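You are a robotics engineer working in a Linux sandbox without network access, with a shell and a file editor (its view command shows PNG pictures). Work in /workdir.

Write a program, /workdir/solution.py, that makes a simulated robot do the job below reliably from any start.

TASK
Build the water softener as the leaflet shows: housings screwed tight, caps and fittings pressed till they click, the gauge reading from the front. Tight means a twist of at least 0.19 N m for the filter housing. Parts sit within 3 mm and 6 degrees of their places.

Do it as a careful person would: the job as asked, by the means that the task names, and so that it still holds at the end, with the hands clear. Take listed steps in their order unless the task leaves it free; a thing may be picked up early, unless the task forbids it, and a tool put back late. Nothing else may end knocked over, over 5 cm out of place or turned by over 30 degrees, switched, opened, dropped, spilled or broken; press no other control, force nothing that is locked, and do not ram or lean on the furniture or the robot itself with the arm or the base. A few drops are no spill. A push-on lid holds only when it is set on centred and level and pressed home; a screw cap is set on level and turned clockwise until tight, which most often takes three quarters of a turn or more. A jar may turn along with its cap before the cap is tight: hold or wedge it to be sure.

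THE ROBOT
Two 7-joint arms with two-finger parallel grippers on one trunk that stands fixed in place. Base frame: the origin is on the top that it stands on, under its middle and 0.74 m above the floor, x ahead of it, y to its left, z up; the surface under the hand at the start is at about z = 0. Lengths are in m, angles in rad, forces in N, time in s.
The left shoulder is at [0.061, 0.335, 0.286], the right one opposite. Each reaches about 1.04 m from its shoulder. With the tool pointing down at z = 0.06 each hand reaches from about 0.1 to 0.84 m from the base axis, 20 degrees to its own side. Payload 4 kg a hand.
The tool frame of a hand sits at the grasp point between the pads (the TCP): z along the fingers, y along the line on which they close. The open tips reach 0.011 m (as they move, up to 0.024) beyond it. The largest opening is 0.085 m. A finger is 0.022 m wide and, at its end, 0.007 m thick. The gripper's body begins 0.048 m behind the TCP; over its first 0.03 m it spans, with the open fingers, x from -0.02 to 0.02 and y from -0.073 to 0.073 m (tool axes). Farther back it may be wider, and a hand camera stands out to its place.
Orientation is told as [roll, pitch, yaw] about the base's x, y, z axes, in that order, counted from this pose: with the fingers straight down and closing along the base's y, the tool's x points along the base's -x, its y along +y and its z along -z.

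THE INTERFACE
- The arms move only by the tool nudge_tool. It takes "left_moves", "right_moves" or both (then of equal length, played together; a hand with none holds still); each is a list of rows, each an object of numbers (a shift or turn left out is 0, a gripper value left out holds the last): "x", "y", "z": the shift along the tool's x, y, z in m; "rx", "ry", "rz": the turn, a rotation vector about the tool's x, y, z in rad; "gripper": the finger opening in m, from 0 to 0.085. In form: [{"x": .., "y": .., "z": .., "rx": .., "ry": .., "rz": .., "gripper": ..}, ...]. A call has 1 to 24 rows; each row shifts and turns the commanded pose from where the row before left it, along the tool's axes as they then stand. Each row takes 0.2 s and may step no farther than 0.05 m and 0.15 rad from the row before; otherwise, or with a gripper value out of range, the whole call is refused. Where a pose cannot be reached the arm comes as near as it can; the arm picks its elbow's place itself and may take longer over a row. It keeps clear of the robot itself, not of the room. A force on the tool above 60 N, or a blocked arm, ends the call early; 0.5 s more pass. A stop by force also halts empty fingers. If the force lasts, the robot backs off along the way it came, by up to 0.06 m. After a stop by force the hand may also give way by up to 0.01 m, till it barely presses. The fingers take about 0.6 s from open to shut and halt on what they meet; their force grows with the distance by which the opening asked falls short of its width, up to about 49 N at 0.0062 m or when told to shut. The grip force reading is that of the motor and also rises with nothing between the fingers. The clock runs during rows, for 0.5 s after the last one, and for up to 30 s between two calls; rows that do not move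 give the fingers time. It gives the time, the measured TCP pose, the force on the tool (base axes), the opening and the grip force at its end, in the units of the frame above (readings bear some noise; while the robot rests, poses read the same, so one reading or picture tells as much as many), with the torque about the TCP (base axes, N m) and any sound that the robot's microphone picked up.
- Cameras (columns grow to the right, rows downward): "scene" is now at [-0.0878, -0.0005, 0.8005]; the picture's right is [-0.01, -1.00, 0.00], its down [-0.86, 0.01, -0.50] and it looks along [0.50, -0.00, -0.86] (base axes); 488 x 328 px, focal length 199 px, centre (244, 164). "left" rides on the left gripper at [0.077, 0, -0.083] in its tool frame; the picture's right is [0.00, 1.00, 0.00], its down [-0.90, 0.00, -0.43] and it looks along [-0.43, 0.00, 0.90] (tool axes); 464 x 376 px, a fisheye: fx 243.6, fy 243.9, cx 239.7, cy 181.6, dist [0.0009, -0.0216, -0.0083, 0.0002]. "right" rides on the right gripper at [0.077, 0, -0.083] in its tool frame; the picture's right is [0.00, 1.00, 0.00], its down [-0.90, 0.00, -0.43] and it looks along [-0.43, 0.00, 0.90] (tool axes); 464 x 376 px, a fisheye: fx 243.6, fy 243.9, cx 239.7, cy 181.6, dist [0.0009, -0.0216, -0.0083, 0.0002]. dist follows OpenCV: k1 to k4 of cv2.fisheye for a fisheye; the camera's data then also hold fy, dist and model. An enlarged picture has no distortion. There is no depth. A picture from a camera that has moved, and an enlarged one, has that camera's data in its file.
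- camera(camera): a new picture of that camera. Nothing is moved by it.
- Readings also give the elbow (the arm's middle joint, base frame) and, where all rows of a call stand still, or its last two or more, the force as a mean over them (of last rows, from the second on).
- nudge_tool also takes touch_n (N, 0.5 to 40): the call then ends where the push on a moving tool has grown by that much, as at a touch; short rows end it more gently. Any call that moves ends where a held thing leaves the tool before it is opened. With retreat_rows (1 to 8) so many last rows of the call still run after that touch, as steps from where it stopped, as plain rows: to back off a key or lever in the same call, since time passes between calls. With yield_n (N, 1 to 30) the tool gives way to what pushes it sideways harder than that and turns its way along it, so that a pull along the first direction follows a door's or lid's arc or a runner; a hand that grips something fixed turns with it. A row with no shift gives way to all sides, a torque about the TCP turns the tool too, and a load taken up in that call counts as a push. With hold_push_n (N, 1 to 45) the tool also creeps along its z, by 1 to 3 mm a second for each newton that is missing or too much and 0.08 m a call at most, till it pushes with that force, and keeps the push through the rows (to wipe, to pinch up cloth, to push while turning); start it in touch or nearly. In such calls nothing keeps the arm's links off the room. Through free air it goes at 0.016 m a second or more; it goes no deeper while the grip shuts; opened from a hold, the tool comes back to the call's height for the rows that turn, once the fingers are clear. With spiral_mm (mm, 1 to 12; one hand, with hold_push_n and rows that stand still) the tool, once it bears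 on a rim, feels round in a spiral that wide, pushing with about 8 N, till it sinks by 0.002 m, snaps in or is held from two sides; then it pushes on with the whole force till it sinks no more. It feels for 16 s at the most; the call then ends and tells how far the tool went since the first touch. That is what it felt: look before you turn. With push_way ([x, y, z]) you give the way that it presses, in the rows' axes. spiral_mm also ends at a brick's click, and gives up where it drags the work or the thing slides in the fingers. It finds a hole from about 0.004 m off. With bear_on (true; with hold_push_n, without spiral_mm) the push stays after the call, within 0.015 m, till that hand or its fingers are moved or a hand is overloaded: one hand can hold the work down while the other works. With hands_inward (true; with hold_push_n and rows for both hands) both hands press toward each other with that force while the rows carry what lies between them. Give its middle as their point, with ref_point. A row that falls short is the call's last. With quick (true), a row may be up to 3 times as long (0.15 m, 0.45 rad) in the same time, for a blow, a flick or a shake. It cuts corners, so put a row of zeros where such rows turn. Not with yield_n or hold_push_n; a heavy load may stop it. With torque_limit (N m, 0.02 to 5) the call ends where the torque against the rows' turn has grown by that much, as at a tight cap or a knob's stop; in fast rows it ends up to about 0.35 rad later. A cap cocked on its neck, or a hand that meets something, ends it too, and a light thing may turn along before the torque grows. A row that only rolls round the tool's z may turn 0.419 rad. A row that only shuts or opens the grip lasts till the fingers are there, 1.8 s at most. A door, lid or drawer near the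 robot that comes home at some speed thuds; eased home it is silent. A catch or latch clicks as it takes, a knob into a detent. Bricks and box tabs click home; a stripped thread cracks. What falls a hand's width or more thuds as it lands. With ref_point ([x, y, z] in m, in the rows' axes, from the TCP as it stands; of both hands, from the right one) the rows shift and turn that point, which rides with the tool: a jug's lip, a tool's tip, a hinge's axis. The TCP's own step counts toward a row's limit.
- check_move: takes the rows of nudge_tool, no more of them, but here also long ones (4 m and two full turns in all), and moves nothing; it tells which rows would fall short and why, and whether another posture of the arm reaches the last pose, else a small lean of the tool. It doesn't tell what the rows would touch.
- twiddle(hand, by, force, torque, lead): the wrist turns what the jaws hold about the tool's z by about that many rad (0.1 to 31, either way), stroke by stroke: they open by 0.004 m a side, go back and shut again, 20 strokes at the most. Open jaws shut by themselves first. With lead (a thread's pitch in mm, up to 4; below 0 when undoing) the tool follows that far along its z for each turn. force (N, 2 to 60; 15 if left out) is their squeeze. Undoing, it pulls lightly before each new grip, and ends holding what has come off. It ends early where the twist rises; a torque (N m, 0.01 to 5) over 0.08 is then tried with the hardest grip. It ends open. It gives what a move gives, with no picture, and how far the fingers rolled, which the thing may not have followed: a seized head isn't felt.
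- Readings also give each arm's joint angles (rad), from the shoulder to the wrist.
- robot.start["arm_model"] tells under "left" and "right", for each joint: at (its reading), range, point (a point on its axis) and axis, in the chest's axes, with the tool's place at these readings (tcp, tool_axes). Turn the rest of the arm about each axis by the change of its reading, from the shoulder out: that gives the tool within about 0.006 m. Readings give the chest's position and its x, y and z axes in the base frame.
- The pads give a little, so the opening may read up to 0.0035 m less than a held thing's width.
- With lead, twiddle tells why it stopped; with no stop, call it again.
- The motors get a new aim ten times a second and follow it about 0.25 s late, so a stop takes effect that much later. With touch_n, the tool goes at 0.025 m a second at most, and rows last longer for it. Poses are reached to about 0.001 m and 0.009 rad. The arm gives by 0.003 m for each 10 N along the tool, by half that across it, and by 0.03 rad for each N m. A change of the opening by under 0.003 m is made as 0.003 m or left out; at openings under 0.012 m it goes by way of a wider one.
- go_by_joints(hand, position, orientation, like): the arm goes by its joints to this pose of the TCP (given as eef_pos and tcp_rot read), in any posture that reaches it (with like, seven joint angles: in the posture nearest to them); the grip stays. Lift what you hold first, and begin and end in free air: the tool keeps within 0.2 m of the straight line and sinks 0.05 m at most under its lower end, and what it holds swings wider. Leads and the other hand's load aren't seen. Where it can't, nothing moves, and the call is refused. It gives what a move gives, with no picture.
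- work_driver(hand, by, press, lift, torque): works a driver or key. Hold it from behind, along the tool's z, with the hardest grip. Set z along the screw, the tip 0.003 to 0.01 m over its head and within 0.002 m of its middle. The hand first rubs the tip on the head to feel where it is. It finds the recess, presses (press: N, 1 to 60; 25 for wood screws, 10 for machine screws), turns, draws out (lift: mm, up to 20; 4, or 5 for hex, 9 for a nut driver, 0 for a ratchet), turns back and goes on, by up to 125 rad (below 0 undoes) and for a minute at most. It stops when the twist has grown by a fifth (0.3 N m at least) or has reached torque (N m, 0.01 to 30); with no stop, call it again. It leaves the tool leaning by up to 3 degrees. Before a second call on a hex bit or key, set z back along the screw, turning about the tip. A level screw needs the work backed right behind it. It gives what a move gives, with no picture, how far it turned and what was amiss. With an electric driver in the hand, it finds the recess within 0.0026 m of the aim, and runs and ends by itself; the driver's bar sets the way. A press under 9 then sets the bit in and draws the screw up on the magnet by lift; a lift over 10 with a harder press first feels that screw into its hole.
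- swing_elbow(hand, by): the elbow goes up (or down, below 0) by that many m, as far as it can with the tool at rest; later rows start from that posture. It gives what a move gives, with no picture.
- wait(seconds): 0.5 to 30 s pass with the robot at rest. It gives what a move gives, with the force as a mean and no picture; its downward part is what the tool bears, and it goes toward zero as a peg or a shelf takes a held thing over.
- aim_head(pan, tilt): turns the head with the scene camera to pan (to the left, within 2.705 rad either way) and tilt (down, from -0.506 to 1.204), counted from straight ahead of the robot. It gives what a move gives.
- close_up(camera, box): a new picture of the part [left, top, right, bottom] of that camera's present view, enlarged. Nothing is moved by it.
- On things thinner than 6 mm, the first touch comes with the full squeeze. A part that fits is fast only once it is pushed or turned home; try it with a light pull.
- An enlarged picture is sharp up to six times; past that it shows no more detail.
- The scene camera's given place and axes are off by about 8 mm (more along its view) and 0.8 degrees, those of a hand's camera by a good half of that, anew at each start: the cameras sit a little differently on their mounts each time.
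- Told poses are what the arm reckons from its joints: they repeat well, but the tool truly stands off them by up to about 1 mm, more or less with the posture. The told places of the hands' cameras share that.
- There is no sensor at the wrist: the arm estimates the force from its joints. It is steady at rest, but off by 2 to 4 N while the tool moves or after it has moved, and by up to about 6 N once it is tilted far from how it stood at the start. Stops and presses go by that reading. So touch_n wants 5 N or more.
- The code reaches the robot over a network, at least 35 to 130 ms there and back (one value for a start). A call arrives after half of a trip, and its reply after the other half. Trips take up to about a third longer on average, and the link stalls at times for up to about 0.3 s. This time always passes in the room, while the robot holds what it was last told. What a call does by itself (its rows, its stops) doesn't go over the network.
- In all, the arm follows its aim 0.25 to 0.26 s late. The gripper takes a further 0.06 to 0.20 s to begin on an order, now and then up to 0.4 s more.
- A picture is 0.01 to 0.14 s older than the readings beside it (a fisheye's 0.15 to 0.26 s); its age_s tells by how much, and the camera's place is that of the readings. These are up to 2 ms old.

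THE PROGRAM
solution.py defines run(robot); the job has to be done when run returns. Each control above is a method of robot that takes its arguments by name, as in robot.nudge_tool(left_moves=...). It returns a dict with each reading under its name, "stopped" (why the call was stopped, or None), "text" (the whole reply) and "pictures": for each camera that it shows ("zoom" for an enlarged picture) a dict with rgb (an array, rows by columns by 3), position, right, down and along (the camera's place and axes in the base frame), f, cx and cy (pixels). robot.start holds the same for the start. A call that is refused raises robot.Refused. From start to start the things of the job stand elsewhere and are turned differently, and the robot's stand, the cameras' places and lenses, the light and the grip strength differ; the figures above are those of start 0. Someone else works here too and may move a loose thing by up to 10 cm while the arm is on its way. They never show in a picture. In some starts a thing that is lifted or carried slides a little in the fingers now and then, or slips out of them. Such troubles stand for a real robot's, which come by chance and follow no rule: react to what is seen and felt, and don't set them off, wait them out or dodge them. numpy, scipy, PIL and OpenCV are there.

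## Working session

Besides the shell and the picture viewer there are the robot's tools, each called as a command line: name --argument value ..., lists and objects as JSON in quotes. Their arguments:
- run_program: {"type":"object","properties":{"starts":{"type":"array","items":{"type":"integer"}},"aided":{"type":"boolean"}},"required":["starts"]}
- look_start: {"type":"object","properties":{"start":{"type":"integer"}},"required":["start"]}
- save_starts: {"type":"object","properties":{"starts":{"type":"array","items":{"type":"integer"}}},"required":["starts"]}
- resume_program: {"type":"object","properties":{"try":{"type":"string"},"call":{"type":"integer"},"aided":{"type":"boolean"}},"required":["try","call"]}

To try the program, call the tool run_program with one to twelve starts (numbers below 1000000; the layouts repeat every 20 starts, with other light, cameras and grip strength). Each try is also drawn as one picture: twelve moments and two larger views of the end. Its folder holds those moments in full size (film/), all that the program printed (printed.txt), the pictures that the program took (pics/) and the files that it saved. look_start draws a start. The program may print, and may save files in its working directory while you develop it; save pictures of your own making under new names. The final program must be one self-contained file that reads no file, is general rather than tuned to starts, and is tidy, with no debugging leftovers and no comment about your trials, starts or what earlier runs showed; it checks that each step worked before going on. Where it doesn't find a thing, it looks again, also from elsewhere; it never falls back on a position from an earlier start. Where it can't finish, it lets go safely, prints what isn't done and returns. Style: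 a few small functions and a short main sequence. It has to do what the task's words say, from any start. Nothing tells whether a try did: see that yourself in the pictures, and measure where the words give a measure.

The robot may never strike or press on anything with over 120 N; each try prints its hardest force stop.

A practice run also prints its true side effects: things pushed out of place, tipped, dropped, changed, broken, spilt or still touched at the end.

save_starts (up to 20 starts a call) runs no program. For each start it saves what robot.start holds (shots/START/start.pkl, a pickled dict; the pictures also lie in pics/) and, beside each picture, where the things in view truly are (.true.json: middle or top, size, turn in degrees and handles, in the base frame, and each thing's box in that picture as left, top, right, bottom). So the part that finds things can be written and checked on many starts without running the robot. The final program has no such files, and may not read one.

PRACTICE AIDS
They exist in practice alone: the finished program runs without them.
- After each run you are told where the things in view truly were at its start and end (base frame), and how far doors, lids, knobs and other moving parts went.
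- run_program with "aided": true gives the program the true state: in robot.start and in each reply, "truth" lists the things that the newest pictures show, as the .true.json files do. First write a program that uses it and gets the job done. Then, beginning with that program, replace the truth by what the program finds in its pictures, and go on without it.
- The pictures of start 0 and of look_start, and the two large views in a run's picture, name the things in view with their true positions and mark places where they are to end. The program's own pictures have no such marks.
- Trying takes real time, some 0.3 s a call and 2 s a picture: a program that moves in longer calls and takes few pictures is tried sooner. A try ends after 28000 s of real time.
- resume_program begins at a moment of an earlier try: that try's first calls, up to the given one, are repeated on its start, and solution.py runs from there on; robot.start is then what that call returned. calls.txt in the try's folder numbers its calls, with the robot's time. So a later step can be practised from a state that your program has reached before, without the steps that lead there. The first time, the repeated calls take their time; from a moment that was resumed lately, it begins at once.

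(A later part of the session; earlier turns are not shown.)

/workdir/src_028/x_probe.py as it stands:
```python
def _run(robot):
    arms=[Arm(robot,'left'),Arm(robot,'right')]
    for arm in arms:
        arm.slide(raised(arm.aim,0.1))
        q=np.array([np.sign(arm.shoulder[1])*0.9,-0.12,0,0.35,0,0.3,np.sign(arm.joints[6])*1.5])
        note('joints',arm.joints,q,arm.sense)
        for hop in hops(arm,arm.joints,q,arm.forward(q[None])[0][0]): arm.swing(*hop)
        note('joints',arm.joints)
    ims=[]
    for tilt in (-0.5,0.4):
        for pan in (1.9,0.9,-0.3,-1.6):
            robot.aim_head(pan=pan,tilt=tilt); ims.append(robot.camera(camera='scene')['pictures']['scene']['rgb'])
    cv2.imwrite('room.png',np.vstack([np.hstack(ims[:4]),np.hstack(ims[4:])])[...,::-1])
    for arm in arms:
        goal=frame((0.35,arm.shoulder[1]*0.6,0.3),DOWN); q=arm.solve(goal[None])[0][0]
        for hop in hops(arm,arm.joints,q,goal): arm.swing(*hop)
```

```bash
cd /workdir && cat src/a_head.py && cat src/z_dev.py && cat build.sh && cat tmp/rp.py && cat tmp/ctx.sh tmp/res.sh; ls; ls runs 2>/dev/null | tail -5
```

```text
"""Builds the water softener of the leaflet with two arms and their cameras.

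Lengths are in metres. A part's frame stands in the middle of its foot, with z up its axis. The base's frame stands on
the table under its middle, with x to the right and y to the back as seen from its front.
"""
from collections import Counter, namedtuple
from contextlib import suppress
from dataclasses import dataclass, replace
from itertools import islice, product

import cv2
import numpy as np
from scipy.ndimage import map_coordinates
from scipy.optimize import least_squares
from scipy.spatial import ConvexHull
from scipy.spatial.distance import cdist
from scipy.spatial.transform import Rotation


# A colour is log(red / green) + j log(green / blue), or for the greys the log of their brightness against the ground.
RED, ORANGE, YELLOW, BRASS, GREEN, BLUE = 1 + 0.07j, 0.6 + 0.6j, 0.17 + 0.8j, 0.2 + 0.55j, -0.55 + 0.45j, -0.38 - 0.52j
COLLAR, NEEDLE, WHITE, GREY, BLACK = 0.6 * BLUE, 0.3 * RED, 0.6, -0.35, -0.8


# An upright cylinder. Of one with a wall, which is the band round a clear tube, only the near side shows. One with a
# face shows only from above (1) or from below (-1). The weight tells how much its outline counts; a joined top (1) or
# bottom (-1) has none, as the same colour goes on there.
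Drum = namedtuple("Drum", "bottom top radius x y wall face weight joined", defaults=(0, 0, 0, 0, 1, 0))


@dataclass(frozen=True)
class Kind:
    name: str
    body: tuple             # drums
    looks: tuple            # pairs of a colour (None: any) and the drum that shows it
    low: float              # height of the fingertips over the foot in a grasp
    squeeze: float          # how far the opening asked falls short of the width
    joint: str              # "rest", "click" or "screw"
    entry: float            # how far above its seat the foot first meets what it goes on
    sure: float             # the least match in an enlarged picture
    hole: float = 0         # radius of the hole that tells its foot from its top

    @property
    def radius(self):
        return self.body[0].radius

    @property
    def height(self):
        return self.body[-1].top

    @property
    def mark(self):
        """The height of the middle of what shows best."""
        return self.height / 2 if self.hole else (self.looks[0][1].bottom + self.looks[0][1].top) / 2


def cartridge(name, colour):
    side, share = Drum(0.0015, 0.0651, 0.0174), 0.3 if colour == WHITE else 0.7        # a white side is grey in the shade
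    looks = ((colour, side._replace(weight=share)), (None, side._replace(weight=1 - share)),
             (None, Drum(0.0651, 0.0651, 0.0174, face=1)), (None, Drum(0.066, 0.0735, 0.0058, face=1, weight=3, joined=-1)),
             (None, Drum(0, 0, 0.0174, face=-1)), (None, Drum(0, 0, 0.0062, face=-1, weight=2)))
    return Kind(f"{name} cartridge", (Drum(0, 0.066, 0.0175), Drum(0.066, 0.073, 0.0058)), looks, 0.04, 0.007, "rest", 0.031, 0.4)


def nipple(name, colour):
    looks = ((colour, Drum(0.0004, 0.0247, 0.0082, joined=1)), (colour, Drum(0.0247, 0.0425, 0.0064, joined=-1)),
             (BLACK, Drum(0.043, 0.043, 0.0042, face=1, weight=2)))
    return Kind(f"{name} nipple", (Drum(0, 0.024, 0.0085), Drum(0.024, 0.043, 0.007)), looks, 0.015, 0.01, "click", 0.009, 0.32)


RING = Kind("sealing ring", (Drum(0, 0.009, 0.016),), ((RED, Drum(0.0006, 0.0087, 0.016)),), 0.0015, 0.004, "rest", 0.04, 0.55)
SEDIMENT, RESIN, CARBON = cartridge("sediment", WHITE), cartridge("resin", ORANGE), cartridge("carbon", BLACK)
CAP = Kind("cartridge cap", (Drum(0, 0.014, 0.012),), ((YELLOW, Drum(0.0006, 0.0124, 0.012)),), 0.004, 0.01, "click", 0.007, 0.55, 0.0058)
HOUSING = Kind("filter housing", (Drum(0, 0.111, 0.029),),
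               ((COLLAR, Drum(0.002, 0.014, 0.029, wall=0.0015)), (None, Drum(0.014, 0.111, 0.028, weight=0.5))),
               0.085, 0.007, "screw", 0.1, 0.37)
INLET, OUTLET = nipple("inlet", BLUE), nipple("outlet", GREEN)
KNOB = Kind("blending knob", (Drum(0, 0.02, 0.013),), ((BLACK, Drum(0.0006, 0.0187, 0.013)),), 0.006, 0.01, "click", 0.009, 0.6, 0.004)
GAUGE = Kind("pressure gauge", (Drum(0, 0.022, 0.016),),
             ((WHITE, Drum(0.022, 0.022, 0.0136, face=1, weight=1.5)), (None, Drum(0.022, 0.022, 0.0136, face=1, weight=2.5)),
              (None, Drum(0, 0, 0.0058, face=-1, weight=3)), (None, Drum(0, 0, 0.016, face=-1, weight=2)),
              (None, Drum(0, 0.0205, 0.016, weight=1.5))), 0.006, 0.01, "click", 0.009, 0.44)

BASE_HALF, BASE_TOP = np.array([0.138, 0.066]), 0.034
POSTS = [(x, 0.028) for x in (-0.09, 0, 0.09)]
FITTINGS = {INLET: (-0.115, -0.043, 0.0125), OUTLET: (0.115, -0.043, 0.0125),
            KNOB: (0.04, -0.043, 0.0035), GAUGE: (-0.04, -0.043, 0.0055)}       # x, y and radius of socket or pin
FITTING_TOP = 0.043
STEPS = ([(RING, (*post, 0.046)) for post in POSTS]
         + [(kind, (*post, 0.055)) for kind, post in zip((SEDIMENT, RESIN, CARBON), POSTS)]
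         + [(CAP, (*post, 0.121)) for post in POSTS]
         + [(HOUSING, (*post, 0.035)) for post in POSTS]
         + [(kind, (x, y, BASE_TOP)) for kind, (x, y, _) in FITTINGS.items()])

BASE_CORNERS = np.array([(*(BASE_HALF * corner), BASE_TOP - 0.002) for corner in ((1, 1), (-1, 1), (-1, -1), (1, -1))])
FLOORS, RIM = (0, 0.004), 0.013     # the heights of the table, of a tray's floor and of its rim

EAST, NORTH, UP = np.eye(6)[:3]
DOWN = np.diag([-1.0, 1.0, -1.0])
HEADINGS, LYING = np.arange(24) * np.pi / 12, np.pi / 2
HOVER = 0.07
SHUN = 20                   # what a pose costs once it has not worked
WALL_GAP, HEADROOM = 0.19, 0.9      # the free space behind the hindmost part and over the table
CAMERA = np.array([0.077, 0, -0.083])       # in the tool frame
ROBOT_PILLARS = np.array([(0, 0, 0.05, 0.09), (0.045, 0, 0.033, 0.09), (0, 0, 0.03, 0.9), (-0.08, 0, 0.06, 0.9),
                          (0.06, 0.33, 0.058, 0.36), (0.06, -0.33, 0.058, 0.36)])      # x, y, radius, top
ROBOT_OUTLINE = np.array([(0.06, 0.35), (0.06, -0.35), (-0.15, 0.25), (-0.15, -0.25)])


class Trouble(Exception):
    """An attempt at a step has to be given up."""


class OutOfReach(Trouble):
    """No hand gets to where it is wanted."""


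# ---------------------------------------------------------------- geometry

def frame(position=(0, 0, 0), axes=np.eye(3)):
    position, axes = np.asarray(position, float), np.asarray(axes, float)
    out = np.zeros(np.broadcast_shapes(position.shape[:-1], axes.shape[:-2]) + (4, 4))
    out[..., :3, :3], out[..., :3, 3], out[..., 3, 3] = axes, position, 1
    return out


def turn(axis, angle):
    vector = np.asarray(angle, float)[..., None] * (np.eye(3)["xyz".index(axis)] if isinstance(axis, str) else axis)
    return Rotation.from_rotvec(vector.reshape(-1, 3)).as_matrix().reshape(vector.shape[:-1] + (3, 3))


def spin(angle):
    return frame(axes=turn("z", angle))


def raised(pose, by):
    return frame((0, 0, by)) @ pose


def carry(pose, points):
    """The points, given in the frame of a pose (or of each of many), in the outer frame."""
    return np.asarray(points) @ np.swapaxes(pose[..., :3, :3], -1, -2) + pose[..., None, :3, 3]


def gap(a, b):
    """Distance and angle between two poses."""
    return np.linalg.norm(a[:3, 3] - b[:3, 3]), Rotation.from_matrix(a[:3, :3].T @ b[:3, :3]).magnitude()


def fingertip(width):
    """How far the fingertips reach beyond the TCP at this opening."""
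    return 0.024 - 0.0572 * (1 - np.sqrt(1 - ((width / 2 - 0.006) / 0.0572) ** 2))


def hand_spheres(width):
    """Fingers, gripper, camera and wrist as rows of x, y, z, radius in the tool frame."""
    tip, half = fingertip(width), width / 2
    side = [(x, half + y, tip - z, 0) for x in (-0.011, 0, 0.011) for y in (0, 0.008) for z in (0, 0.018)]
    side += [(0, half + 0.008, tip - 0.036, 0.014), (0, half + 0.017, tip - 0.053, 0.016), (0, 0.05, -0.068, 0.023),
             (0, 0.018, -0.085, 0.037), (0.078, 0.025, -0.1, 0.022), (0.055, 0.028, -0.165, 0.026)]
    middle = [(0.078, 0, -0.095, 0.022), (0.05, 0, -0.12, 0.025)] + [(0, 0, z, 0.046) for z in (-0.135, -0.19, -0.25, -0.31)]
    return np.vstack([side, np.array(side) * (1, -1, 1, 1), middle])




# ---- development logger
import pickle, time, sys
LOG=[]; TRACE=open('trace.txt','w'); TRUTH=[]
def note(*a):
    print(*a,file=TRACE); TRACE.flush()
def things_of(r):
    t=r.get('truth'); return [] if t is None else t if isinstance(t,list) else t['things']
np.set_printoptions(precision=4,suppress=True,linewidth=200)
class Spy:
    def __init__(s,robot): s.r=robot; s.start=robot.start; s.Refused=robot.Refused; s.n=0; s.last=robot.start
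    def __getattr__(s,name):
        def call(**kw):
            side=kw.get('hand') or ('left' if 'left_moves' in kw else 'right' if 'right_moves' in kw else None)
            f=sys._getframe(1); who=[]
            while f and f.f_code.co_name!='run' and len(who)<4:
                if f.f_code.co_name not in('nudge','<genexpr>','<listcomp>','wrapped','fit_part'): who.append(f.f_code.co_name)
                f=f.f_back
            args={k:(len(v) if 'moves' in k else np.round(v,3).tolist() if not isinstance(v,str) else v) for k,v in kw.items() if k not in('hand','push_way')}
            head='<'.join(who)
            try: r=getattr(s.r,name)(**kw)
            except s.r.Refused as e: note('  REFUSED',head,side,args,e); raise
            s.n+=1
            if 'time' in r: s.last=r
            if name in('camera','close_up'):
                TRUTH[:]=things_of(r); pic=r['pictures'][kw['camera'] if name=='camera' else 'zoom']
                LOG.append(dict(n=s.n,who=head,cam=kw['camera'],box=kw.get('box'),pic={k:v for k,v in pic.items() if k!='rgb'},mounts={a.side:a.mount for a in ARMS},truth=things_of(r),
                                read={k:v for k,v in s.last.items() if k not in('pictures','text','truth','arm_model')}))
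                note(s.n,'  picture',len(LOG)-1,head,kw['camera'],kw.get('box',''))
            elif side:
                if name=='go_by_joints': args={'off':np.round(abs(np.array(kw['like'])-r[side+'_joint angles']).max(),2).tolist()}
                extra={k:str(v)[:110] for k,v in r.items() if not k.startswith(('left_','right_','left joints','right joints','chest','head','time','truth','pictures','text','stopped','stops so far'))}
                note(s.n,r['time'],side[0].upper(),head,{k:v for k,v in args.items() if 'moves' not in k} or '',r[side+'_eef_pos'],r[side+'_tcp_rot'],'F',r[side+'_ft_force'],'w',r[side+'_gripper_width'],r[side+'_grip_force'],
                     ('STOP '+r['stopped'].replace('the force on the tool changed by as much as was asked','touch').split(';')[0]) if r['stopped'] else '',extra or '')
            elif r.get('heard'): note(s.n,name,'heard',r['heard'])
            return r
        return call
def versus(kind,pose):
    m=Thing(kind,pose).middle; ts=[t for t in TRUTH if t['name']==kind.name]; tilt=np.degrees(np.arccos(np.clip(pose[2,2],-1,1)))
    out=f'{m} tilt {tilt:.0f}'
    if ts:
        t=min(ts,key=lambda t:np.linalg.norm(m-t['centre'])); e=(m-t['centre'])*1000
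        out+=f" | err {e[0]:.1f} {e[1]:.1f} {e[2]:.1f} true tilt {t['tilt']}"+(f" yaw err {(np.degrees(np.arctan2(pose[1,0],pose[0,0]))-t['yaw']+180)%360-180:.1f}" if kind is GAUGE else '')
    return out
def base_versus(p):
    t=[t for l in LOG for t in l['truth'] if 'base' in t['name']]
    return f"{p[:2,3]} {np.degrees(np.arctan2(p[1,0],p[0,0])):.1f}"+(f" | true {t[-1]['centre'][:2]} {t[-1]['yaw']}" if t else '')
LAST={}; ARMS=[]
_init=Arm.__init__
Arm.__init__=lambda s,*a:(ARMS.append(s),_init(s,*a))[1]
def watch(name,tell):
    f=globals()[name]
    def wrapped(*a,**k):
        r=f(*a,**k); LAST[name]=r; tell(r,*a,**k); return r
    globals()[name]=wrapped
def state(): 
    if LOG: LOG[-1].setdefault('mounts',{a.side:a.mount for a in LAST.get('arms',[])})
watch('settle',lambda *a:None); watch('locate',lambda *a:None); watch('read_dial',lambda r,v,p:sys._getframe(2).f_code.co_name!='settle' and note('    dial',f'{r[1]:.2f}',versus(GAUGE,r[0])))
watch('examine',lambda r,v,t,reach,*a,**k:(LOG[-1].setdefault('examine',(t.kind.name,t.pose,[x.pose for x in v],reach)),note('    examine',t.kind.name,len(v),f"{LAST['settle'][1]:.2f}",'NONE' if r is None else '',versus(t.kind,LAST['locate'][0] if r is None else r))))
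_aim=aim_load
def aim_load(arm,plan):
    h=arm.held[1]; r=_aim(arm,plan); k=arm.held[0].kind; LOG[-1]['hold']=(k.name,h,arm.pose,arm.pose@arm.mount@arm.camera)
    note('    hold',k.name,f'sunk {gap(h,arm.held[1])[0]*1000:.0f}',versus(k,arm.pose@arm.held[1])); return r
watch('refine_base',lambda r,v,m,b,rough:note('    refine',len(v),'marks',r[1],f'off {gap(r[0],b)[0]*1000:.1f} mm {np.degrees(gap(r[0],b)[1]):.1f}',base_versus(r[0])))
watch('calibrate',lambda r,*a:note('    calibrate',r[2],f'{r[3]:.2f}',base_versus(r[1])))
watch('find_base',lambda r,*a:note('    find_base',f'{r[1]:.2f}',base_versus(r[0])))
watch('fit_base',lambda r,v,m,p,steps,*a:len(steps)==3 and len(v)==1 and LOG[-1].setdefault('base',(p,v[0].pose)))
def lean(p): return round(float(np.arccos(np.clip(-p[2,2],-1,1))),2)
def planned(r,arms,tb,th,seat,moves=4):
    if moves<4: return
    LOG[-1].setdefault('plans',[]).append(dict(n=arms[0].robot.n,base=tb.base,spots=list(tb.spots),things=[(t.kind.name,t.pose,t.seated) for t in tb.things],thing=tb.things.index(th),seat=seat,shunned=[],arms=[(a.side,a.joints,a.aim,a.width) for a in arms]))
    note('== plan',th.kind.name,*((r.arm.side,'final' if r.final else 'aside',f'cost {r.cost:.1f} width {r.width} lean',lean(th.pose@r.grasp),lean(r.goal@r.grasp),r.goal[:3,3]) if r else ('NONE',)),f'cpu {time.process_time():.0f}')
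watch('next_move',planned)
watch('touch_top',lambda r,*a:note('    proud',round(r[1]*1000,1)))
watch('shows_seated',lambda r,a,t,tr:note('    seated',r,f"{LAST['settle'][1]:.2f}",versus(t.kind,LAST['settle'][0])))
_print=print
def print(*a,**k):
    if 'file' in k or not str(a[0]).split(':')[0] in [x.name for x,_ in STEPS]: _print(*a,**k)
    if 'file' not in k: _print('PRINT',*a,file=TRACE)
_run=run
def run(robot):
    t0=time.time()
    try: _run(Spy(robot))
    finally:
        pickle.dump(LOG,open('log.pkl','wb')); note('real',time.time()-t0,'cpu',time.process_time())
#!/bin/sh
cd /workdir; cat src/a_head.py src/b_arm.py src/c_plan.py src/d_see.py src/e_find.py src/f_work.py $([ "$1" = final ] || echo src/z_dev.py) > solution.py; python -m pyflakes solution.py 2>/dev/null; python -m py_compile solution.py
from t_base import *
import types
KINDS={k.name:k for k,_ in STEPS}
def plans(run):
    L=pickle.load(open(f'/workdir/runs/{run}/log.pkl','rb'))
    return [(i,p['n'],p) for i,l in enumerate(L) for p in l.get('plans',[])]
def state(run,n):
    "the last plan made at or before call n"
    p=[x for x in plans(run) if x[1]<=n][-1][2]
    st=int(run.split('start')[1])%20
    r=types.SimpleNamespace(start=pickle.load(open(f'/workdir/shots/{st}/start.pkl','rb')))
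    arms=[]
    for side,j,aim,w in p['arms']:
        a=Arm(r,side); a.joints,a.aim,a.pose,a.width=j,aim,aim,w; arms.append(a)
    arms[0].other,arms[1].other=arms[::-1]
    tb=Table(); tb.base=p['base']; tb.spots=p['spots']; tb.things=[Thing(KINDS[k],pose,s) for k,pose,s in p['things']]
    return arms,tb,tb.things[p['thing']],p['seat']
def tool(p,rpy): return frame(p,Rotation.from_euler('xyz',rpy).as_matrix()@DOWN)
#!/bin/sh
# ctx.sh run pattern before after
grep -v picture /workdir/runs/$1/trace.txt | grep -n -E -m ${5:-9} -B $3 -A $4 "$2" | sed -e 's/stopped in row [0-9]* ([a-z]* hand): //' -e "s/{'touch_n': 8} //" -e "s/{'off': [0-9.]*} //" -e 's/, /,/g' -e 's/  */ /g' | cut -c1-210
#!/bin/sh
# res.sh run : results and troubles per start
for d in /workdir/runs/$1_*; do echo "${d##*/}: $(grep -E '^(PRINT|RESULT|real)' $d/trace.txt | sed -e 's/^PRINT //' -e 's/sealing //;s/ cartridge//;s/cartridge //;s/filter //;s/ nipple//;s/blending //;s/pressure //' -e 's/it is no longer where it was/gone/;s/it needs another grasp/regrasp/;s/the fingers did not close on it/noclose/;s/the hand did not get round it/blocked/;s/it slipped out of the fingers/SLIP/;s/The water softener is built./BUILT/;s/^RESULT \(.*\)/[\1]/;s/\.[0-9]*//g' | uniq -c | sed 's/^ *1 //;s/^ *//' | tr '\n' ';')"; done
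__pycache__
build.sh
kin0.py
lib0.py
mont.py
pics
runs
shots
solution.py
src
src_024
src_027
src_028
src_031
src_032
src_033
src_035
start0
tmp
vis0.py
035_start129
035_start130
035_start132
035_start135
035_start139
```

```bash
cd /workdir && tmp/ctx.sh 035_start122 REFUSED 6 3 | cut -c1-330; echo; grep REFUSED runs/035_start122/trace.txt | cut -c1-520
```

```text
448-515 1136.4 R slide<approach<pick<bring [0.512,-0.4535,0.0559] [-0.005,0.75,-3.075] F [-1.8,-0.7,-1.3] w 0.0307 0.0 
449- examine outlet nipple 2 0.85 [ 0.5218 -0.4528 0.0085] tilt 90 | err -1.2 1.2 -0.5 true tilt 90
450-518 1140.1 R slide<approach<pick<bring [0.5132,-0.4535,0.0268] [-0.005,0.75,-3.075] F [-0.9,-0.1,-1.0] w 0.0307 0.1 
451-519 1141.2 R grip<pick<bring [0.5133,-0.4535,0.0271] [-0.005,0.75,-3.075] F [-0.9,-0.1,-0.5] w 0.0168 35.6 
452-520 1142.2 R slide<rise<pick<bring [0.5132,-0.4533,0.0578] [-0.005,0.752,-3.073] F [-0.7,0.1,-2.1] w 0.0168 35.1 
453-521 1144.0 R slide<travel<set_down<bring [0.5135,-0.4535,0.1976] [-0.002,0.752,-3.074] F [-0.6,0.4,-1.6] w 0.0168 35.4 
454: REFUSED swing<travel<set_down<bring right {'position': [0.249,-0.262,0.197],'orientation': [0.001,0.25,2.654],'like': [0.71,-0.194,-0.0,2.462,0.325,0.808,-1.416]} it found no way there; nothing moved
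455-522 1145.3 R slide<travel<travel<set_down [0.5131,-0.4535,0.2476] [-0.004,0.751,-3.075] F [-2.4,0.0,-0.8] w 0.0168 35.5 
456: REFUSED swing<travel<travel<set_down right {'position': [0.549,-0.346,0.28],'orientation': [-0.115,0.781,2.752],'like': [0.117,0.097,0.0,2.188,1.185,0.261,-1.536]} it found no way there; nothing moved
457-523 1146.4 R slide<travel<travel<travel [0.5132,-0.4532,0.2975] [-0.004,0.749,-3.075] F [-0.8,0.0,-1.4] w 0.0168 35.3 
458: REFUSED swing<travel<travel<travel right {'position': [0.618,-0.474,0.349],'orientation': [-0.125,0.963,2.724],'like': [-0.246,0.147,0.0,2.024,1.461,0.016,-1.559]} it found no way there; nothing moved
459-524 1147.6 R slide<travel<travel<travel [0.5133,-0.4532,0.3473] [-0.004,0.749,-3.074] F [-0.7,-0.3,-1.0] w 0.0168 35.6 
460: REFUSED swing<travel<travel<travel right {'position': [0.647,-0.461,0.446],'orientation': [-0.356,1.111,2.554],'like': [-0.246,0.083,0.0,1.915,1.632,-0.047,-1.781]} it found no way there; nothing moved
461-PRINT outlet nipple: there is no free way for the hand
462-525 1148.7 R slide<rise<put_aside<recover [0.5134,-0.4539,0.3763] [-0.004,0.749,-3.074] F [-1.6,-0.4,-1.6] w 0.0168 35.6 
463-526 1151.0 R swing<travel<go<put_aside [0.7141,-0.3766,0.272] [-0.176,0.829,2.969] F [-2.4,-1.1,-0.4] w 0.0168 35.2 

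  REFUSED swing<travel<set_down<bring right {'position': [0.249, -0.262, 0.197], 'orientation': [0.001, 0.25, 2.654], 'like': [0.71, -0.194, -0.0, 2.462, 0.325, 0.808, -1.416]} it found no way there; nothing moved
  REFUSED swing<travel<travel<set_down right {'position': [0.549, -0.346, 0.28], 'orientation': [-0.115, 0.781, 2.752], 'like': [0.117, 0.097, 0.0, 2.188, 1.185, 0.261, -1.536]} it found no way there; nothing moved
  REFUSED swing<travel<travel<travel right {'position': [0.618, -0.474, 0.349], 'orientation': [-0.125, 0.963, 2.724], 'like': [-0.246, 0.147, 0.0, 2.024, 1.461, 0.016, -1.559]} it found no way there; nothing moved
  REFUSED swing<travel<travel<travel right {'position': [0.647, -0.461, 0.446], 'orientation': [-0.356, 1.111, 2.554], 'like': [-0.246, 0.083, 0.0, 1.915, 1.632, -0.047, -1.781]} it found no way there; nothing moved
```

```bash
cd /workdir && grep -v picture runs/035_start135/trace.txt | grep -n -E -B 4 -A 2 REFUSED | sed -e 's/, /,/g' -e 's/  */ /g' -e 's/swing<travel<//' | cut -c1-235
```

```text
439-546 1094.1 L grip<pick<bring [0.2357,0.314,0.0307] [0.002,-0.752,-3.121] F [0.4,-0.8,-0.5] w 0.0168 50.7 
440-547 1095.1 L slide<rise<pick<bring [0.2358,0.3144,0.0611] [0.001,-0.75,-3.121] F [0.6,-1.5,-1.9] w 0.0168 51.0 
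441-548 1096.7 L slide<travel<set_down<bring [0.2358,0.3135,0.2212] [0.001,-0.75,-3.121] F [2.0,-0.8,-0.6] w 0.0168 51.1 
442-549 1100.8 L set_down<bring {'off': 0.05} [0.2959,0.0424,0.2211] [-0.389,0.253,2.677] F [0.8,1.5,-0.6] w 0.0168 50.9 
443: REFUSED set_down<bring left {'position': [0.356,-0.228,0.221],'orientation': [-0.0,0.819,1.867],'like': [0.978,0.48,0.0,1.897,1.429,-0.218,-1.219]} it found no way there; nothing moved
444-550 1101.8 L slide<travel<travel<set_down [0.2961,0.0432,0.2712] [-0.389,0.251,2.679] F [0.4,0.4,-0.9] w 0.0168 50.7 
445-551 1104.9 L travel<set_down {'off': 0.01} [0.4509,-0.149,0.3321] [-0.225,0.916,2.351] F [-0.6,2.4,-0.5] w 0.0168 50.9 
446: REFUSED travel<set_down left {'position': [0.356,-0.228,0.271],'orientation': [-0.0,0.819,1.867],'like': [0.978,0.397,0.0,1.829,2.068,-0.246,-1.875]} it found no way there; nothing moved
447-552 1106.0 L slide<travel<travel<travel [0.4509,-0.1483,0.3822] [-0.227,0.916,2.349] F [-0.7,2.2,-1.5] w 0.0168 50.9 
448: REFUSED travel<travel left {'position': [0.414,-0.268,0.471],'orientation': [-0.044,1.213,2.078],'like': [1.048,0.267,0.0,1.67,1.857,0.03,-1.851]} it found no way there; nothing moved
449-553 1107.0 L slide<travel<travel<travel [0.4508,-0.1486,0.4316] [-0.225,0.916,2.351] F [-1.4,1.3,-1.2] w 0.0168 51.1 
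450-554 1109.0 L travel<travel {'off': 0.01} [0.4636,-0.2254,0.5304] [-0.157,1.265,2.232] F [-2.8,2.8,0.1] w 0.0168 50.9 
451-555 1110.8 L travel<travel {'off': 0.21} [0.414,-0.2826,0.5637] [-0.082,1.358,2.016] F [-2.7,1.7,-0.3] w 0.0168 50.8 
452: REFUSED travel<travel left {'position': [0.356,-0.228,0.432],'orientation': [-0.0,0.819,1.867],'like': [0.978,0.244,0.0,1.489,2.777,-0.644,-2.64]} it found no way there; nothing moved
453-PRINT inlet nipple: there is no free way for the hand
454-556 1112.2 L slide<rise<put_aside<recover [0.414,-0.2823,0.5935] [-0.086,1.358,2.014] F [-3.0,1.7,-0.5] w 0.0168 50.9 
455: REFUSED go<put_aside left {'position': [0.345,-0.237,0.064],'orientation': [0.0,0.819,2.652],'like': [1.386,0.878,0.0,1.786,1.729,0.616,-2.471]} it found no way there; nothing moved
456: REFUSED travel<go left {'position': [0.441,-0.294,0.735],'orientation': [-3.078,1.458,-0.742],'like': [1.496,0.302,0.476,1.253,1.712,0.247,-1.823]} it found no way there; nothing moved
457: REFUSED travel<travel left {'position': [0.441,-0.294,0.735],'orientation': [-3.078,1.458,-0.742],'like': [1.496,0.302,0.476,1.253,1.712,0.247,-1.823]} it found no way there; nothing moved
458: REFUSED travel<travel left {'position': [0.441,-0.294,0.735],'orientation': [-3.078,1.458,-0.742],'like': [1.496,0.302,0.476,1.253,1.712,0.247,-1.823]} it found no way there; nothing moved
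459-PRINT inlet nipple: there is no free way for the hand
460-557 1113.5 L slide<rise<put_aside<recover [0.414,-0.2824,0.6224] [-0.084,1.356,2.016] F [-3.2,2.1,0.3] w 0.0168 50.7 
461-558 1115.0 R make_room<go {'off': 0.22} [0.2463,-0.5657,0.2998] [0.0,-0.004,1.047] F [-0.3,0.7,-0.1] w 0.0577 0.0 
462: REFUSED go<put_aside left {'position': [0.344,-0.363,0.466],'orientation': [0.324,1.249,2.483],'like': [1.572,0.423,0.408,1.535,1.718,0.139,-2.043]} it found no way there; nothing moved
463: REFUSED travel<go left {'position': [0.458,-0.291,0.693],'orientation': [2.655,1.345,-1.112],'like': [1.246,0.388,0.0,1.324,2.06,0.714,-2.148]} it found no way there; nothing moved
464: REFUSED travel<travel left {'position': [0.458,-0.291,0.693],'orientation': [2.655,1.345,-1.112],'like': [1.246,0.388,0.0,1.324,2.06,0.714,-2.148]} it found no way there; nothing moved
465: REFUSED travel<travel left {'position': [0.458,-0.291,0.693],'orientation': [2.655,1.345,-1.112],'like': [1.246,0.388,0.0,1.324,2.06,0.714,-2.148]} it found no way there; nothing moved
466-PRINT inlet nipple: there is no free way for the hand
467-559 1116.7 L slide<rise<put_aside<recover [0.414,-0.2823,0.6512] [-0.082,1.358,2.018] F [-3.7,2.3,-0.4] w 0.0168 50.6 
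```

```bash
cd /workdir && for d in runs/03*; do n=$(grep -c REFUSED $d/trace.txt 2>/dev/null); [ "$n" != 0 ] && echo "$d $n"; done; cat src/x_probe.py; grep -h -m1 -B1 REFUSED runs/02[5-9]*/trace.txt runs/03[0-4]*/trace.txt 2>/dev/null | sed -e 's/, /,/g' -e 's/  */ /g' -e 's/swing<travel<//' | cut -c1-200 | head -50
```

```text
runs/031_start41 1
runs/031_start57 2
runs/033_start77 2
runs/034_start101 3
runs/034_start106 3
runs/034_start112 1
runs/034_start115 3
runs/034_start117 2
runs/034_start119 40
runs/035_start122 4
runs/035_start128 1
runs/035_start135 12

def run(robot):
    first=pickle.load(open('/workdir/shots/12/start.pkl','rb')); now=robot.start; spy=Spy(robot); spy.start=first
    arm=Arm(spy,'right'); arm.keep(now); arm.aim=arm.pose
    arm.lower(raised(arm.aim,-0.028))
    arm.press((12,22,30,38,45,45),0.003)
    arm.rise(0.02)
    _print(arm.clicked)
855 1285.8 L slide<rise<pick<bring [0.2745,0.3117,0.0615] [0.0,-0.599,2.082] F [2.8,-1.2,0.3] w 0.0163 40.5 
 REFUSED set_down<bring left {'position': [0.275,0.449,0.061],'orientation': [0.0,0.972,-1.563],'like': [0.561,0.921,0.0,2.473,1.177,0.854,2.858]} it found no way there; nothing moved
--
504 988.8 R slide<travel<make_room<go [0.3852,0.4719,0.1131] [0.001,1.126,-2.096] F [-0.8,-3.6,-0.9] w 0.0312 0.1 
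 REFUSED make_room<go right {'position': [0.246,-0.095,0.3],'orientation': [0.0,0.0,-2.094],'like': [0.9,0.003,-0.0,1.883,-0.0,1.256,0.147]} it found no way there; nothing moved
--
522 1028.2 L set_down<bring {'off': 0.01} [0.3223,0.1093,0.275] [-0.963,-0.841,-1.361] F [0.1,-3.0,3.2] w 0.0168 40.7 
 REFUSED set_down<bring left {'position': [0.429,0.374,0.098],'orientation': [-0.0,1.273,2.613],'like': [-1.041,1.141,0.0,2.528,-1.725,1.315,-2.594]} it found no way there; nothing moved
--
490 1025.0 L set_down<bring {'off': 0.01} [0.3221,0.1085,0.2745] [-0.984,-0.86,-1.349] F [-1.3,-4.1,0.4] w 0.0168 37.5 
 REFUSED set_down<bring left {'position': [0.429,0.375,0.084],'orientation': [0.0,1.269,2.621],'like': [-1.041,1.192,0.0,2.515,-1.743,1.322,-2.556]} it found no way there; nothing moved
--
196 363.7 L slide<rise<pick<bring [0.2697,0.4792,0.0655] [0.002,-0.449,2.089] F [1.6,-1.4,-0.6] w 0.0319 25.1 
 REFUSED set_down<bring left {'position': [0.265,0.475,0.054],'orientation': [0.0,1.121,-1.573],'like': [0.576,1.107,0.0,2.467,1.237,0.927,2.686]} it found no way there; nothing moved
--
689 1262.0 R slide<rise<pick<bring [0.3351,-0.1077,0.0701] [-0.007,-0.602,-1.613] F [0.1,0.7,0.1] w 0.058 33.8 
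 REFUSED set_down<bring right {'position': [0.405,-0.314,0.121],'orientation': [-0.0,0.967,1.577],'like': [0.668,0.797,-0.0,1.896,0.745,1.275,-2.776]} it found no way there; nothing moved
--
389 669.8 L slide<travel<go<approach [0.1404,0.3008,0.2282] [0.004,-0.6,2.349] F [0.2,0.1,-2.0] w 0.0402 0.1 {'left hand out of reach,approached as far as the arm can': "row 4 (row 4: the arm would me
 REFUSED go<approach left {'position': [0.14,0.301,0.404],'orientation': [0.0,-0.6,2.356],'like': [0.642,-0.136,0.0,1.844,0.09,2.028,0.158]} it found no way there; nothing moved
--
898 1746.1 L slide<rise<pick<bring [0.2961,0.3144,0.0742] [0.0,0.152,-0.782] F [1.8,-1.9,-1.7] w 0.0167 43.2 
 REFUSED let_fall<place left {'position': [0.257,0.232,0.083],'orientation': [0.0,0.152,2.228],'like': [0.348,0.247,0.0,2.649,-0.611,0.142,1.167]} it found no way there; nothing moved
--
581 1198.1 L set_down<bring {'off': 0.0} [0.3225,0.1071,0.2751] [-0.99,-0.86,-1.344] F [2.8,-0.2,-0.8] w 0.0168 43.6 
 REFUSED set_down<bring left {'position': [0.429,0.373,0.084],'orientation': [0.0,1.273,2.618],'like': [-1.037,1.197,0.0,2.516,-1.743,1.327,-2.55]} it found no way there; nothing moved
--
761 1097.6 L slide<rise<pick<bring [0.2776,0.3549,0.0612] [0.0,-0.904,-2.096] F [0.3,-1.6,-1.7] w 0.0236 41.6 
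 REFUSED set_down<bring left {'position': [0.353,0.451,0.061],'orientation': [-0.002,0.667,-1.048],'like': [0.114,0.733,0.0,2.052,0.674,0.919,-2.778]} it found no way there; nothing moved
```

```bash
cd /workdir && grep -v picture runs/034_start119/trace.txt | grep -n -E -B 3 -A 1 REFUSED | sed -e 's/, /,/g' -e 's/  */ /g' -e 's/swing<travel<//' -e 's/it found no way there; nothing moved//' | cut -c1-330 | head -36; echo; grep -v picture runs/035_start128/trace.txt | grep -n -E -B 3 -A 4 REFUSED | sed -e 's/, /,/g' -e 's/  */ /g' -e 's/swing<travel<//' -e 's/it found no way there; nothing moved//' | cut -c1-230
```

```text
483-759 1095.5 L slide<approach<pick<bring {'touch_n': 8} [0.2781,0.3554,0.0319] [0.0,-0.904,-2.096] F [-0.5,-0.2,2.9] w 0.0372 0.0 
484-760 1096.6 L grip<pick<bring<_run [0.2781,0.3554,0.0319] [0.0,-0.904,-2.096] F [-0.4,-0.3,3.2] w 0.0236 42.0 
485-761 1097.6 L slide<rise<pick<bring [0.2776,0.3549,0.0612] [0.0,-0.904,-2.096] F [0.3,-1.6,-1.7] w 0.0236 41.6 
486: REFUSED set_down<bring left {'position': [0.353,0.451,0.061],'orientation': [-0.002,0.667,-1.048],'like': [0.114,0.733,0.0,2.052,0.674,0.919,-2.778]} 
487-762 1098.8 L slide<rise<travel<set_down [0.2778,0.3551,0.1119] [0.0,-0.904,-2.094] F [-1.0,-1.3,-0.9] w 0.0236 42.0 
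488: REFUSED travel<set_down left {'position': [0.353,0.451,0.061],'orientation': [-0.002,0.667,-1.048],'like': [0.114,0.733,0.0,2.052,0.674,0.919,-2.778]} 
489-763 1100.0 L slide<rise<travel<travel [0.2776,0.3554,0.1617] [0.002,-0.902,-2.096] F [0.1,-1.4,0.6] w 0.0236 41.7 
490: REFUSED travel<travel left {'position': [0.353,0.451,0.061],'orientation': [-0.002,0.667,-1.048],'like': [0.114,0.733,0.0,2.052,0.674,0.919,-2.778]} 
491-764 1101.2 L slide<rise<travel<travel [0.2775,0.3551,0.2121] [0.002,-0.904,-2.096] F [-0.2,-3.3,-0.1] w 0.0236 41.9 
--
573-854 1252.8 L slide<approach<pick<bring {'touch_n': 8} [0.3716,0.3153,0.0323] [0.003,-0.443,-2.082] F [1.5,-1.8,0.8] w 0.038 0.1 
574-855 1253.9 L grip<pick<bring<_run [0.3716,0.3154,0.0322] [0.009,-0.45,-2.084] F [0.5,-2.5,0.5] w 0.024 44.6 
575-856 1254.9 L slide<rise<pick<bring [0.3709,0.3148,0.0624] [0.007,-0.45,-2.084] F [1.7,-1.1,-0.8] w 0.024 43.9 
576: REFUSED set_down<bring left {'position': [0.336,0.333,0.055],'orientation': [-0.0,1.121,2.086],'like': [-1.056,1.057,0.0,2.356,-1.167,0.996,-2.864]} 
577-857 1256.1 L slide<rise<travel<set_down [0.3718,0.3153,0.1127] [0.002,-0.445,-2.082] F [-0.9,-1.4,-0.7] w 0.024 44.3 
578: REFUSED travel<set_down left {'position': [0.336,0.333,0.055],'orientation': [-0.0,1.121,2.086],'like': [-1.056,1.057,0.0,2.356,-1.167,0.996,-2.864]} 
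579-858 1257.3 L slide<rise<travel<travel [0.3715,0.3153,0.162] [0.002,-0.445,-2.082] F [-0.2,-1.6,-1.3] w 0.024 44.9 
580: REFUSED travel<travel left {'position': [0.336,0.333,0.055],'orientation': [-0.0,1.121,2.086],'like': [-1.056,1.057,0.0,2.356,-1.167,0.996,-2.864]} 
581-859 1258.5 L slide<rise<travel<travel [0.3712,0.315,0.2118] [0.002,-0.445,-2.082] F [0.7,-1.6,-1.5] w 0.024 44.4 
--
595-873 1282.7 L slide<approach<pick<bring {'touch_n': 8} [0.2227,0.3982,0.034] [0.0,-0.449,-2.618] F [-0.7,-0.6,3.0] w 0.038 0.0 
596-874 1283.8 L grip<pick<bring<_run [0.2227,0.3982,0.0341] [0.0,-0.449,-2.618] F [-0.7,-0.6,3.1] w 0.0236 42.2 
597-875 1284.8 L slide<rise<pick<bring [0.2228,0.3982,0.0646] [0.0,-0.449,-2.618] F [0.3,-1.2,-0.4] w 0.0236 42.1 
598: REFUSED set_down<bring left {'position': [0.264,0.338,0.057],'orientation': [-0.0,1.122,2.094],'like': [-1.318,1.081,0.0,2.43,-0.959,0.881,-2.808]} 
599-876 1286.0 L slide<rise<travel<set_down [0.2224,0.3978,0.1151] [0.0,-0.449,-2.62] F [-1.6,-1.4,-2.3] w 0.0236 42.1 
600: REFUSED travel<set_down left {'position': [0.264,0.338,0.057],'orientation': [-0.0,1.122,2.094],'like': [-1.318,1.081,0.0,2.43,-0.959,0.881,-2.808]} 
601-877 1287.2 L slide<rise<travel<travel [0.223,0.3986,0.1645] [0.002,-0.449,-2.62] F [0.5,-2.1,-1.3] w 0.0236 42.0 
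602: REFUSED travel<travel left {'position': [0.264,0.338,0.057],'orientation': [-0.0,1.122,2.094],'like': [-1.318,1.081,0.0,2.43,-0.959,0.881,-2.808]} 
603-878 1288.4 L slide<rise<travel<travel [0.2232,0.3984,0.2146] [0.002,-0.449,-2.62] F [-0.9,-1.7,0.2] w 0.0236 42.4 
--
685-971 1437.8 L slide<approach<pick<bring {'touch_n': 8} [0.2804,0.4599,0.0313] [-0.004,-0.904,2.094] F [-1.3,-1.6,0.1] w 0.0372 0.0 
686-972 1438.8 L grip<pick<bring<_run [0.2804,0.4599,0.0314] [-0.004,-0.904,2.093] F [-1.6,-1.6,0.5] w 0.024 41.3 
687-973 1439.7 L slide<rise<pick<bring [0.2805,0.459,0.0609] [-0.004,-0.904,2.093] F [-1.1,-1.2,-2.9] w 0.024 41.8 
688: REFUSED set_down<bring left {'position': [0.353,0.376,0.06],'orientation': [-0.006,0.667,-1.048],'like': [0.296,0.751,0.0,1.996,0.525,0.988,-2.818]} 
689-974 1440.9 L slide<rise<travel<set_down [0.2806,0.4588,0.1111] [-0.004,-0.904,2.094] F [-1.7,-1.2,-2.4] w 0.024 23.0 
690: REFUSED travel<set_down left {'position': [0.353,0.376,0.06],'orientation': [-0.006,0.667,-1.048],'like': [0.296,0.751,0.0,1.996,0.525,0.988,-2.818]} 

385-448 998.2 R slide<rise<pick<bring [0.239,-0.1251,0.0567] [0.005,-0.75,-3.089] F [0.4,-1.3,1.6] w 0.0168 40.8 
386-449 999.8 R slide<travel<set_down<bring [0.2386,-0.1243,0.1977] [0.005,-0.75,-3.089] F [1.0,-0.3,-0.1] w 0.0168 39.5 
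387-450 1006.8 R set_down<bring {'off': 0.01} [0.3122,0.1241,0.1968] [-0.832,0.539,-2.588] F [-1.6,3.6,0.3] w 0.0168 39.5 
388: REFUSED set_down<bring right {'position': [0.386,0.373,0.197],'orientation': [-0.0,0.826,-2.098],'like': [1.175,0.769,-0.0,1.417,-2.517,-0.166,2.434]} 
389-451 1007.8 R slide<travel<travel<set_down [0.3128,0.1239,0.2475] [-0.829,0.539,-2.586] F [-0.6,1.6,0.1] w 0.0168 40.1 
390-452 1010.7 R travel<set_down {'off': 0.1} [0.4496,0.271,0.2806] [-0.373,0.971,-2.426] F [-2.0,2.4,-0.2] w 0.0168 40.0 
391-453 1013.8 R travel<set_down {'off': 0.15} [0.386,0.3735,0.2466] [0.0,0.827,-2.096] F [0.0,0.3,0.8] w 0.0168 39.6 
392-454 1015.3 R slide<travel<travel<set_down [0.386,0.3743,0.0644] [-0.002,0.831,-2.096] F [-0.9,1.3,0.2] w 0.0168 39.6 
```

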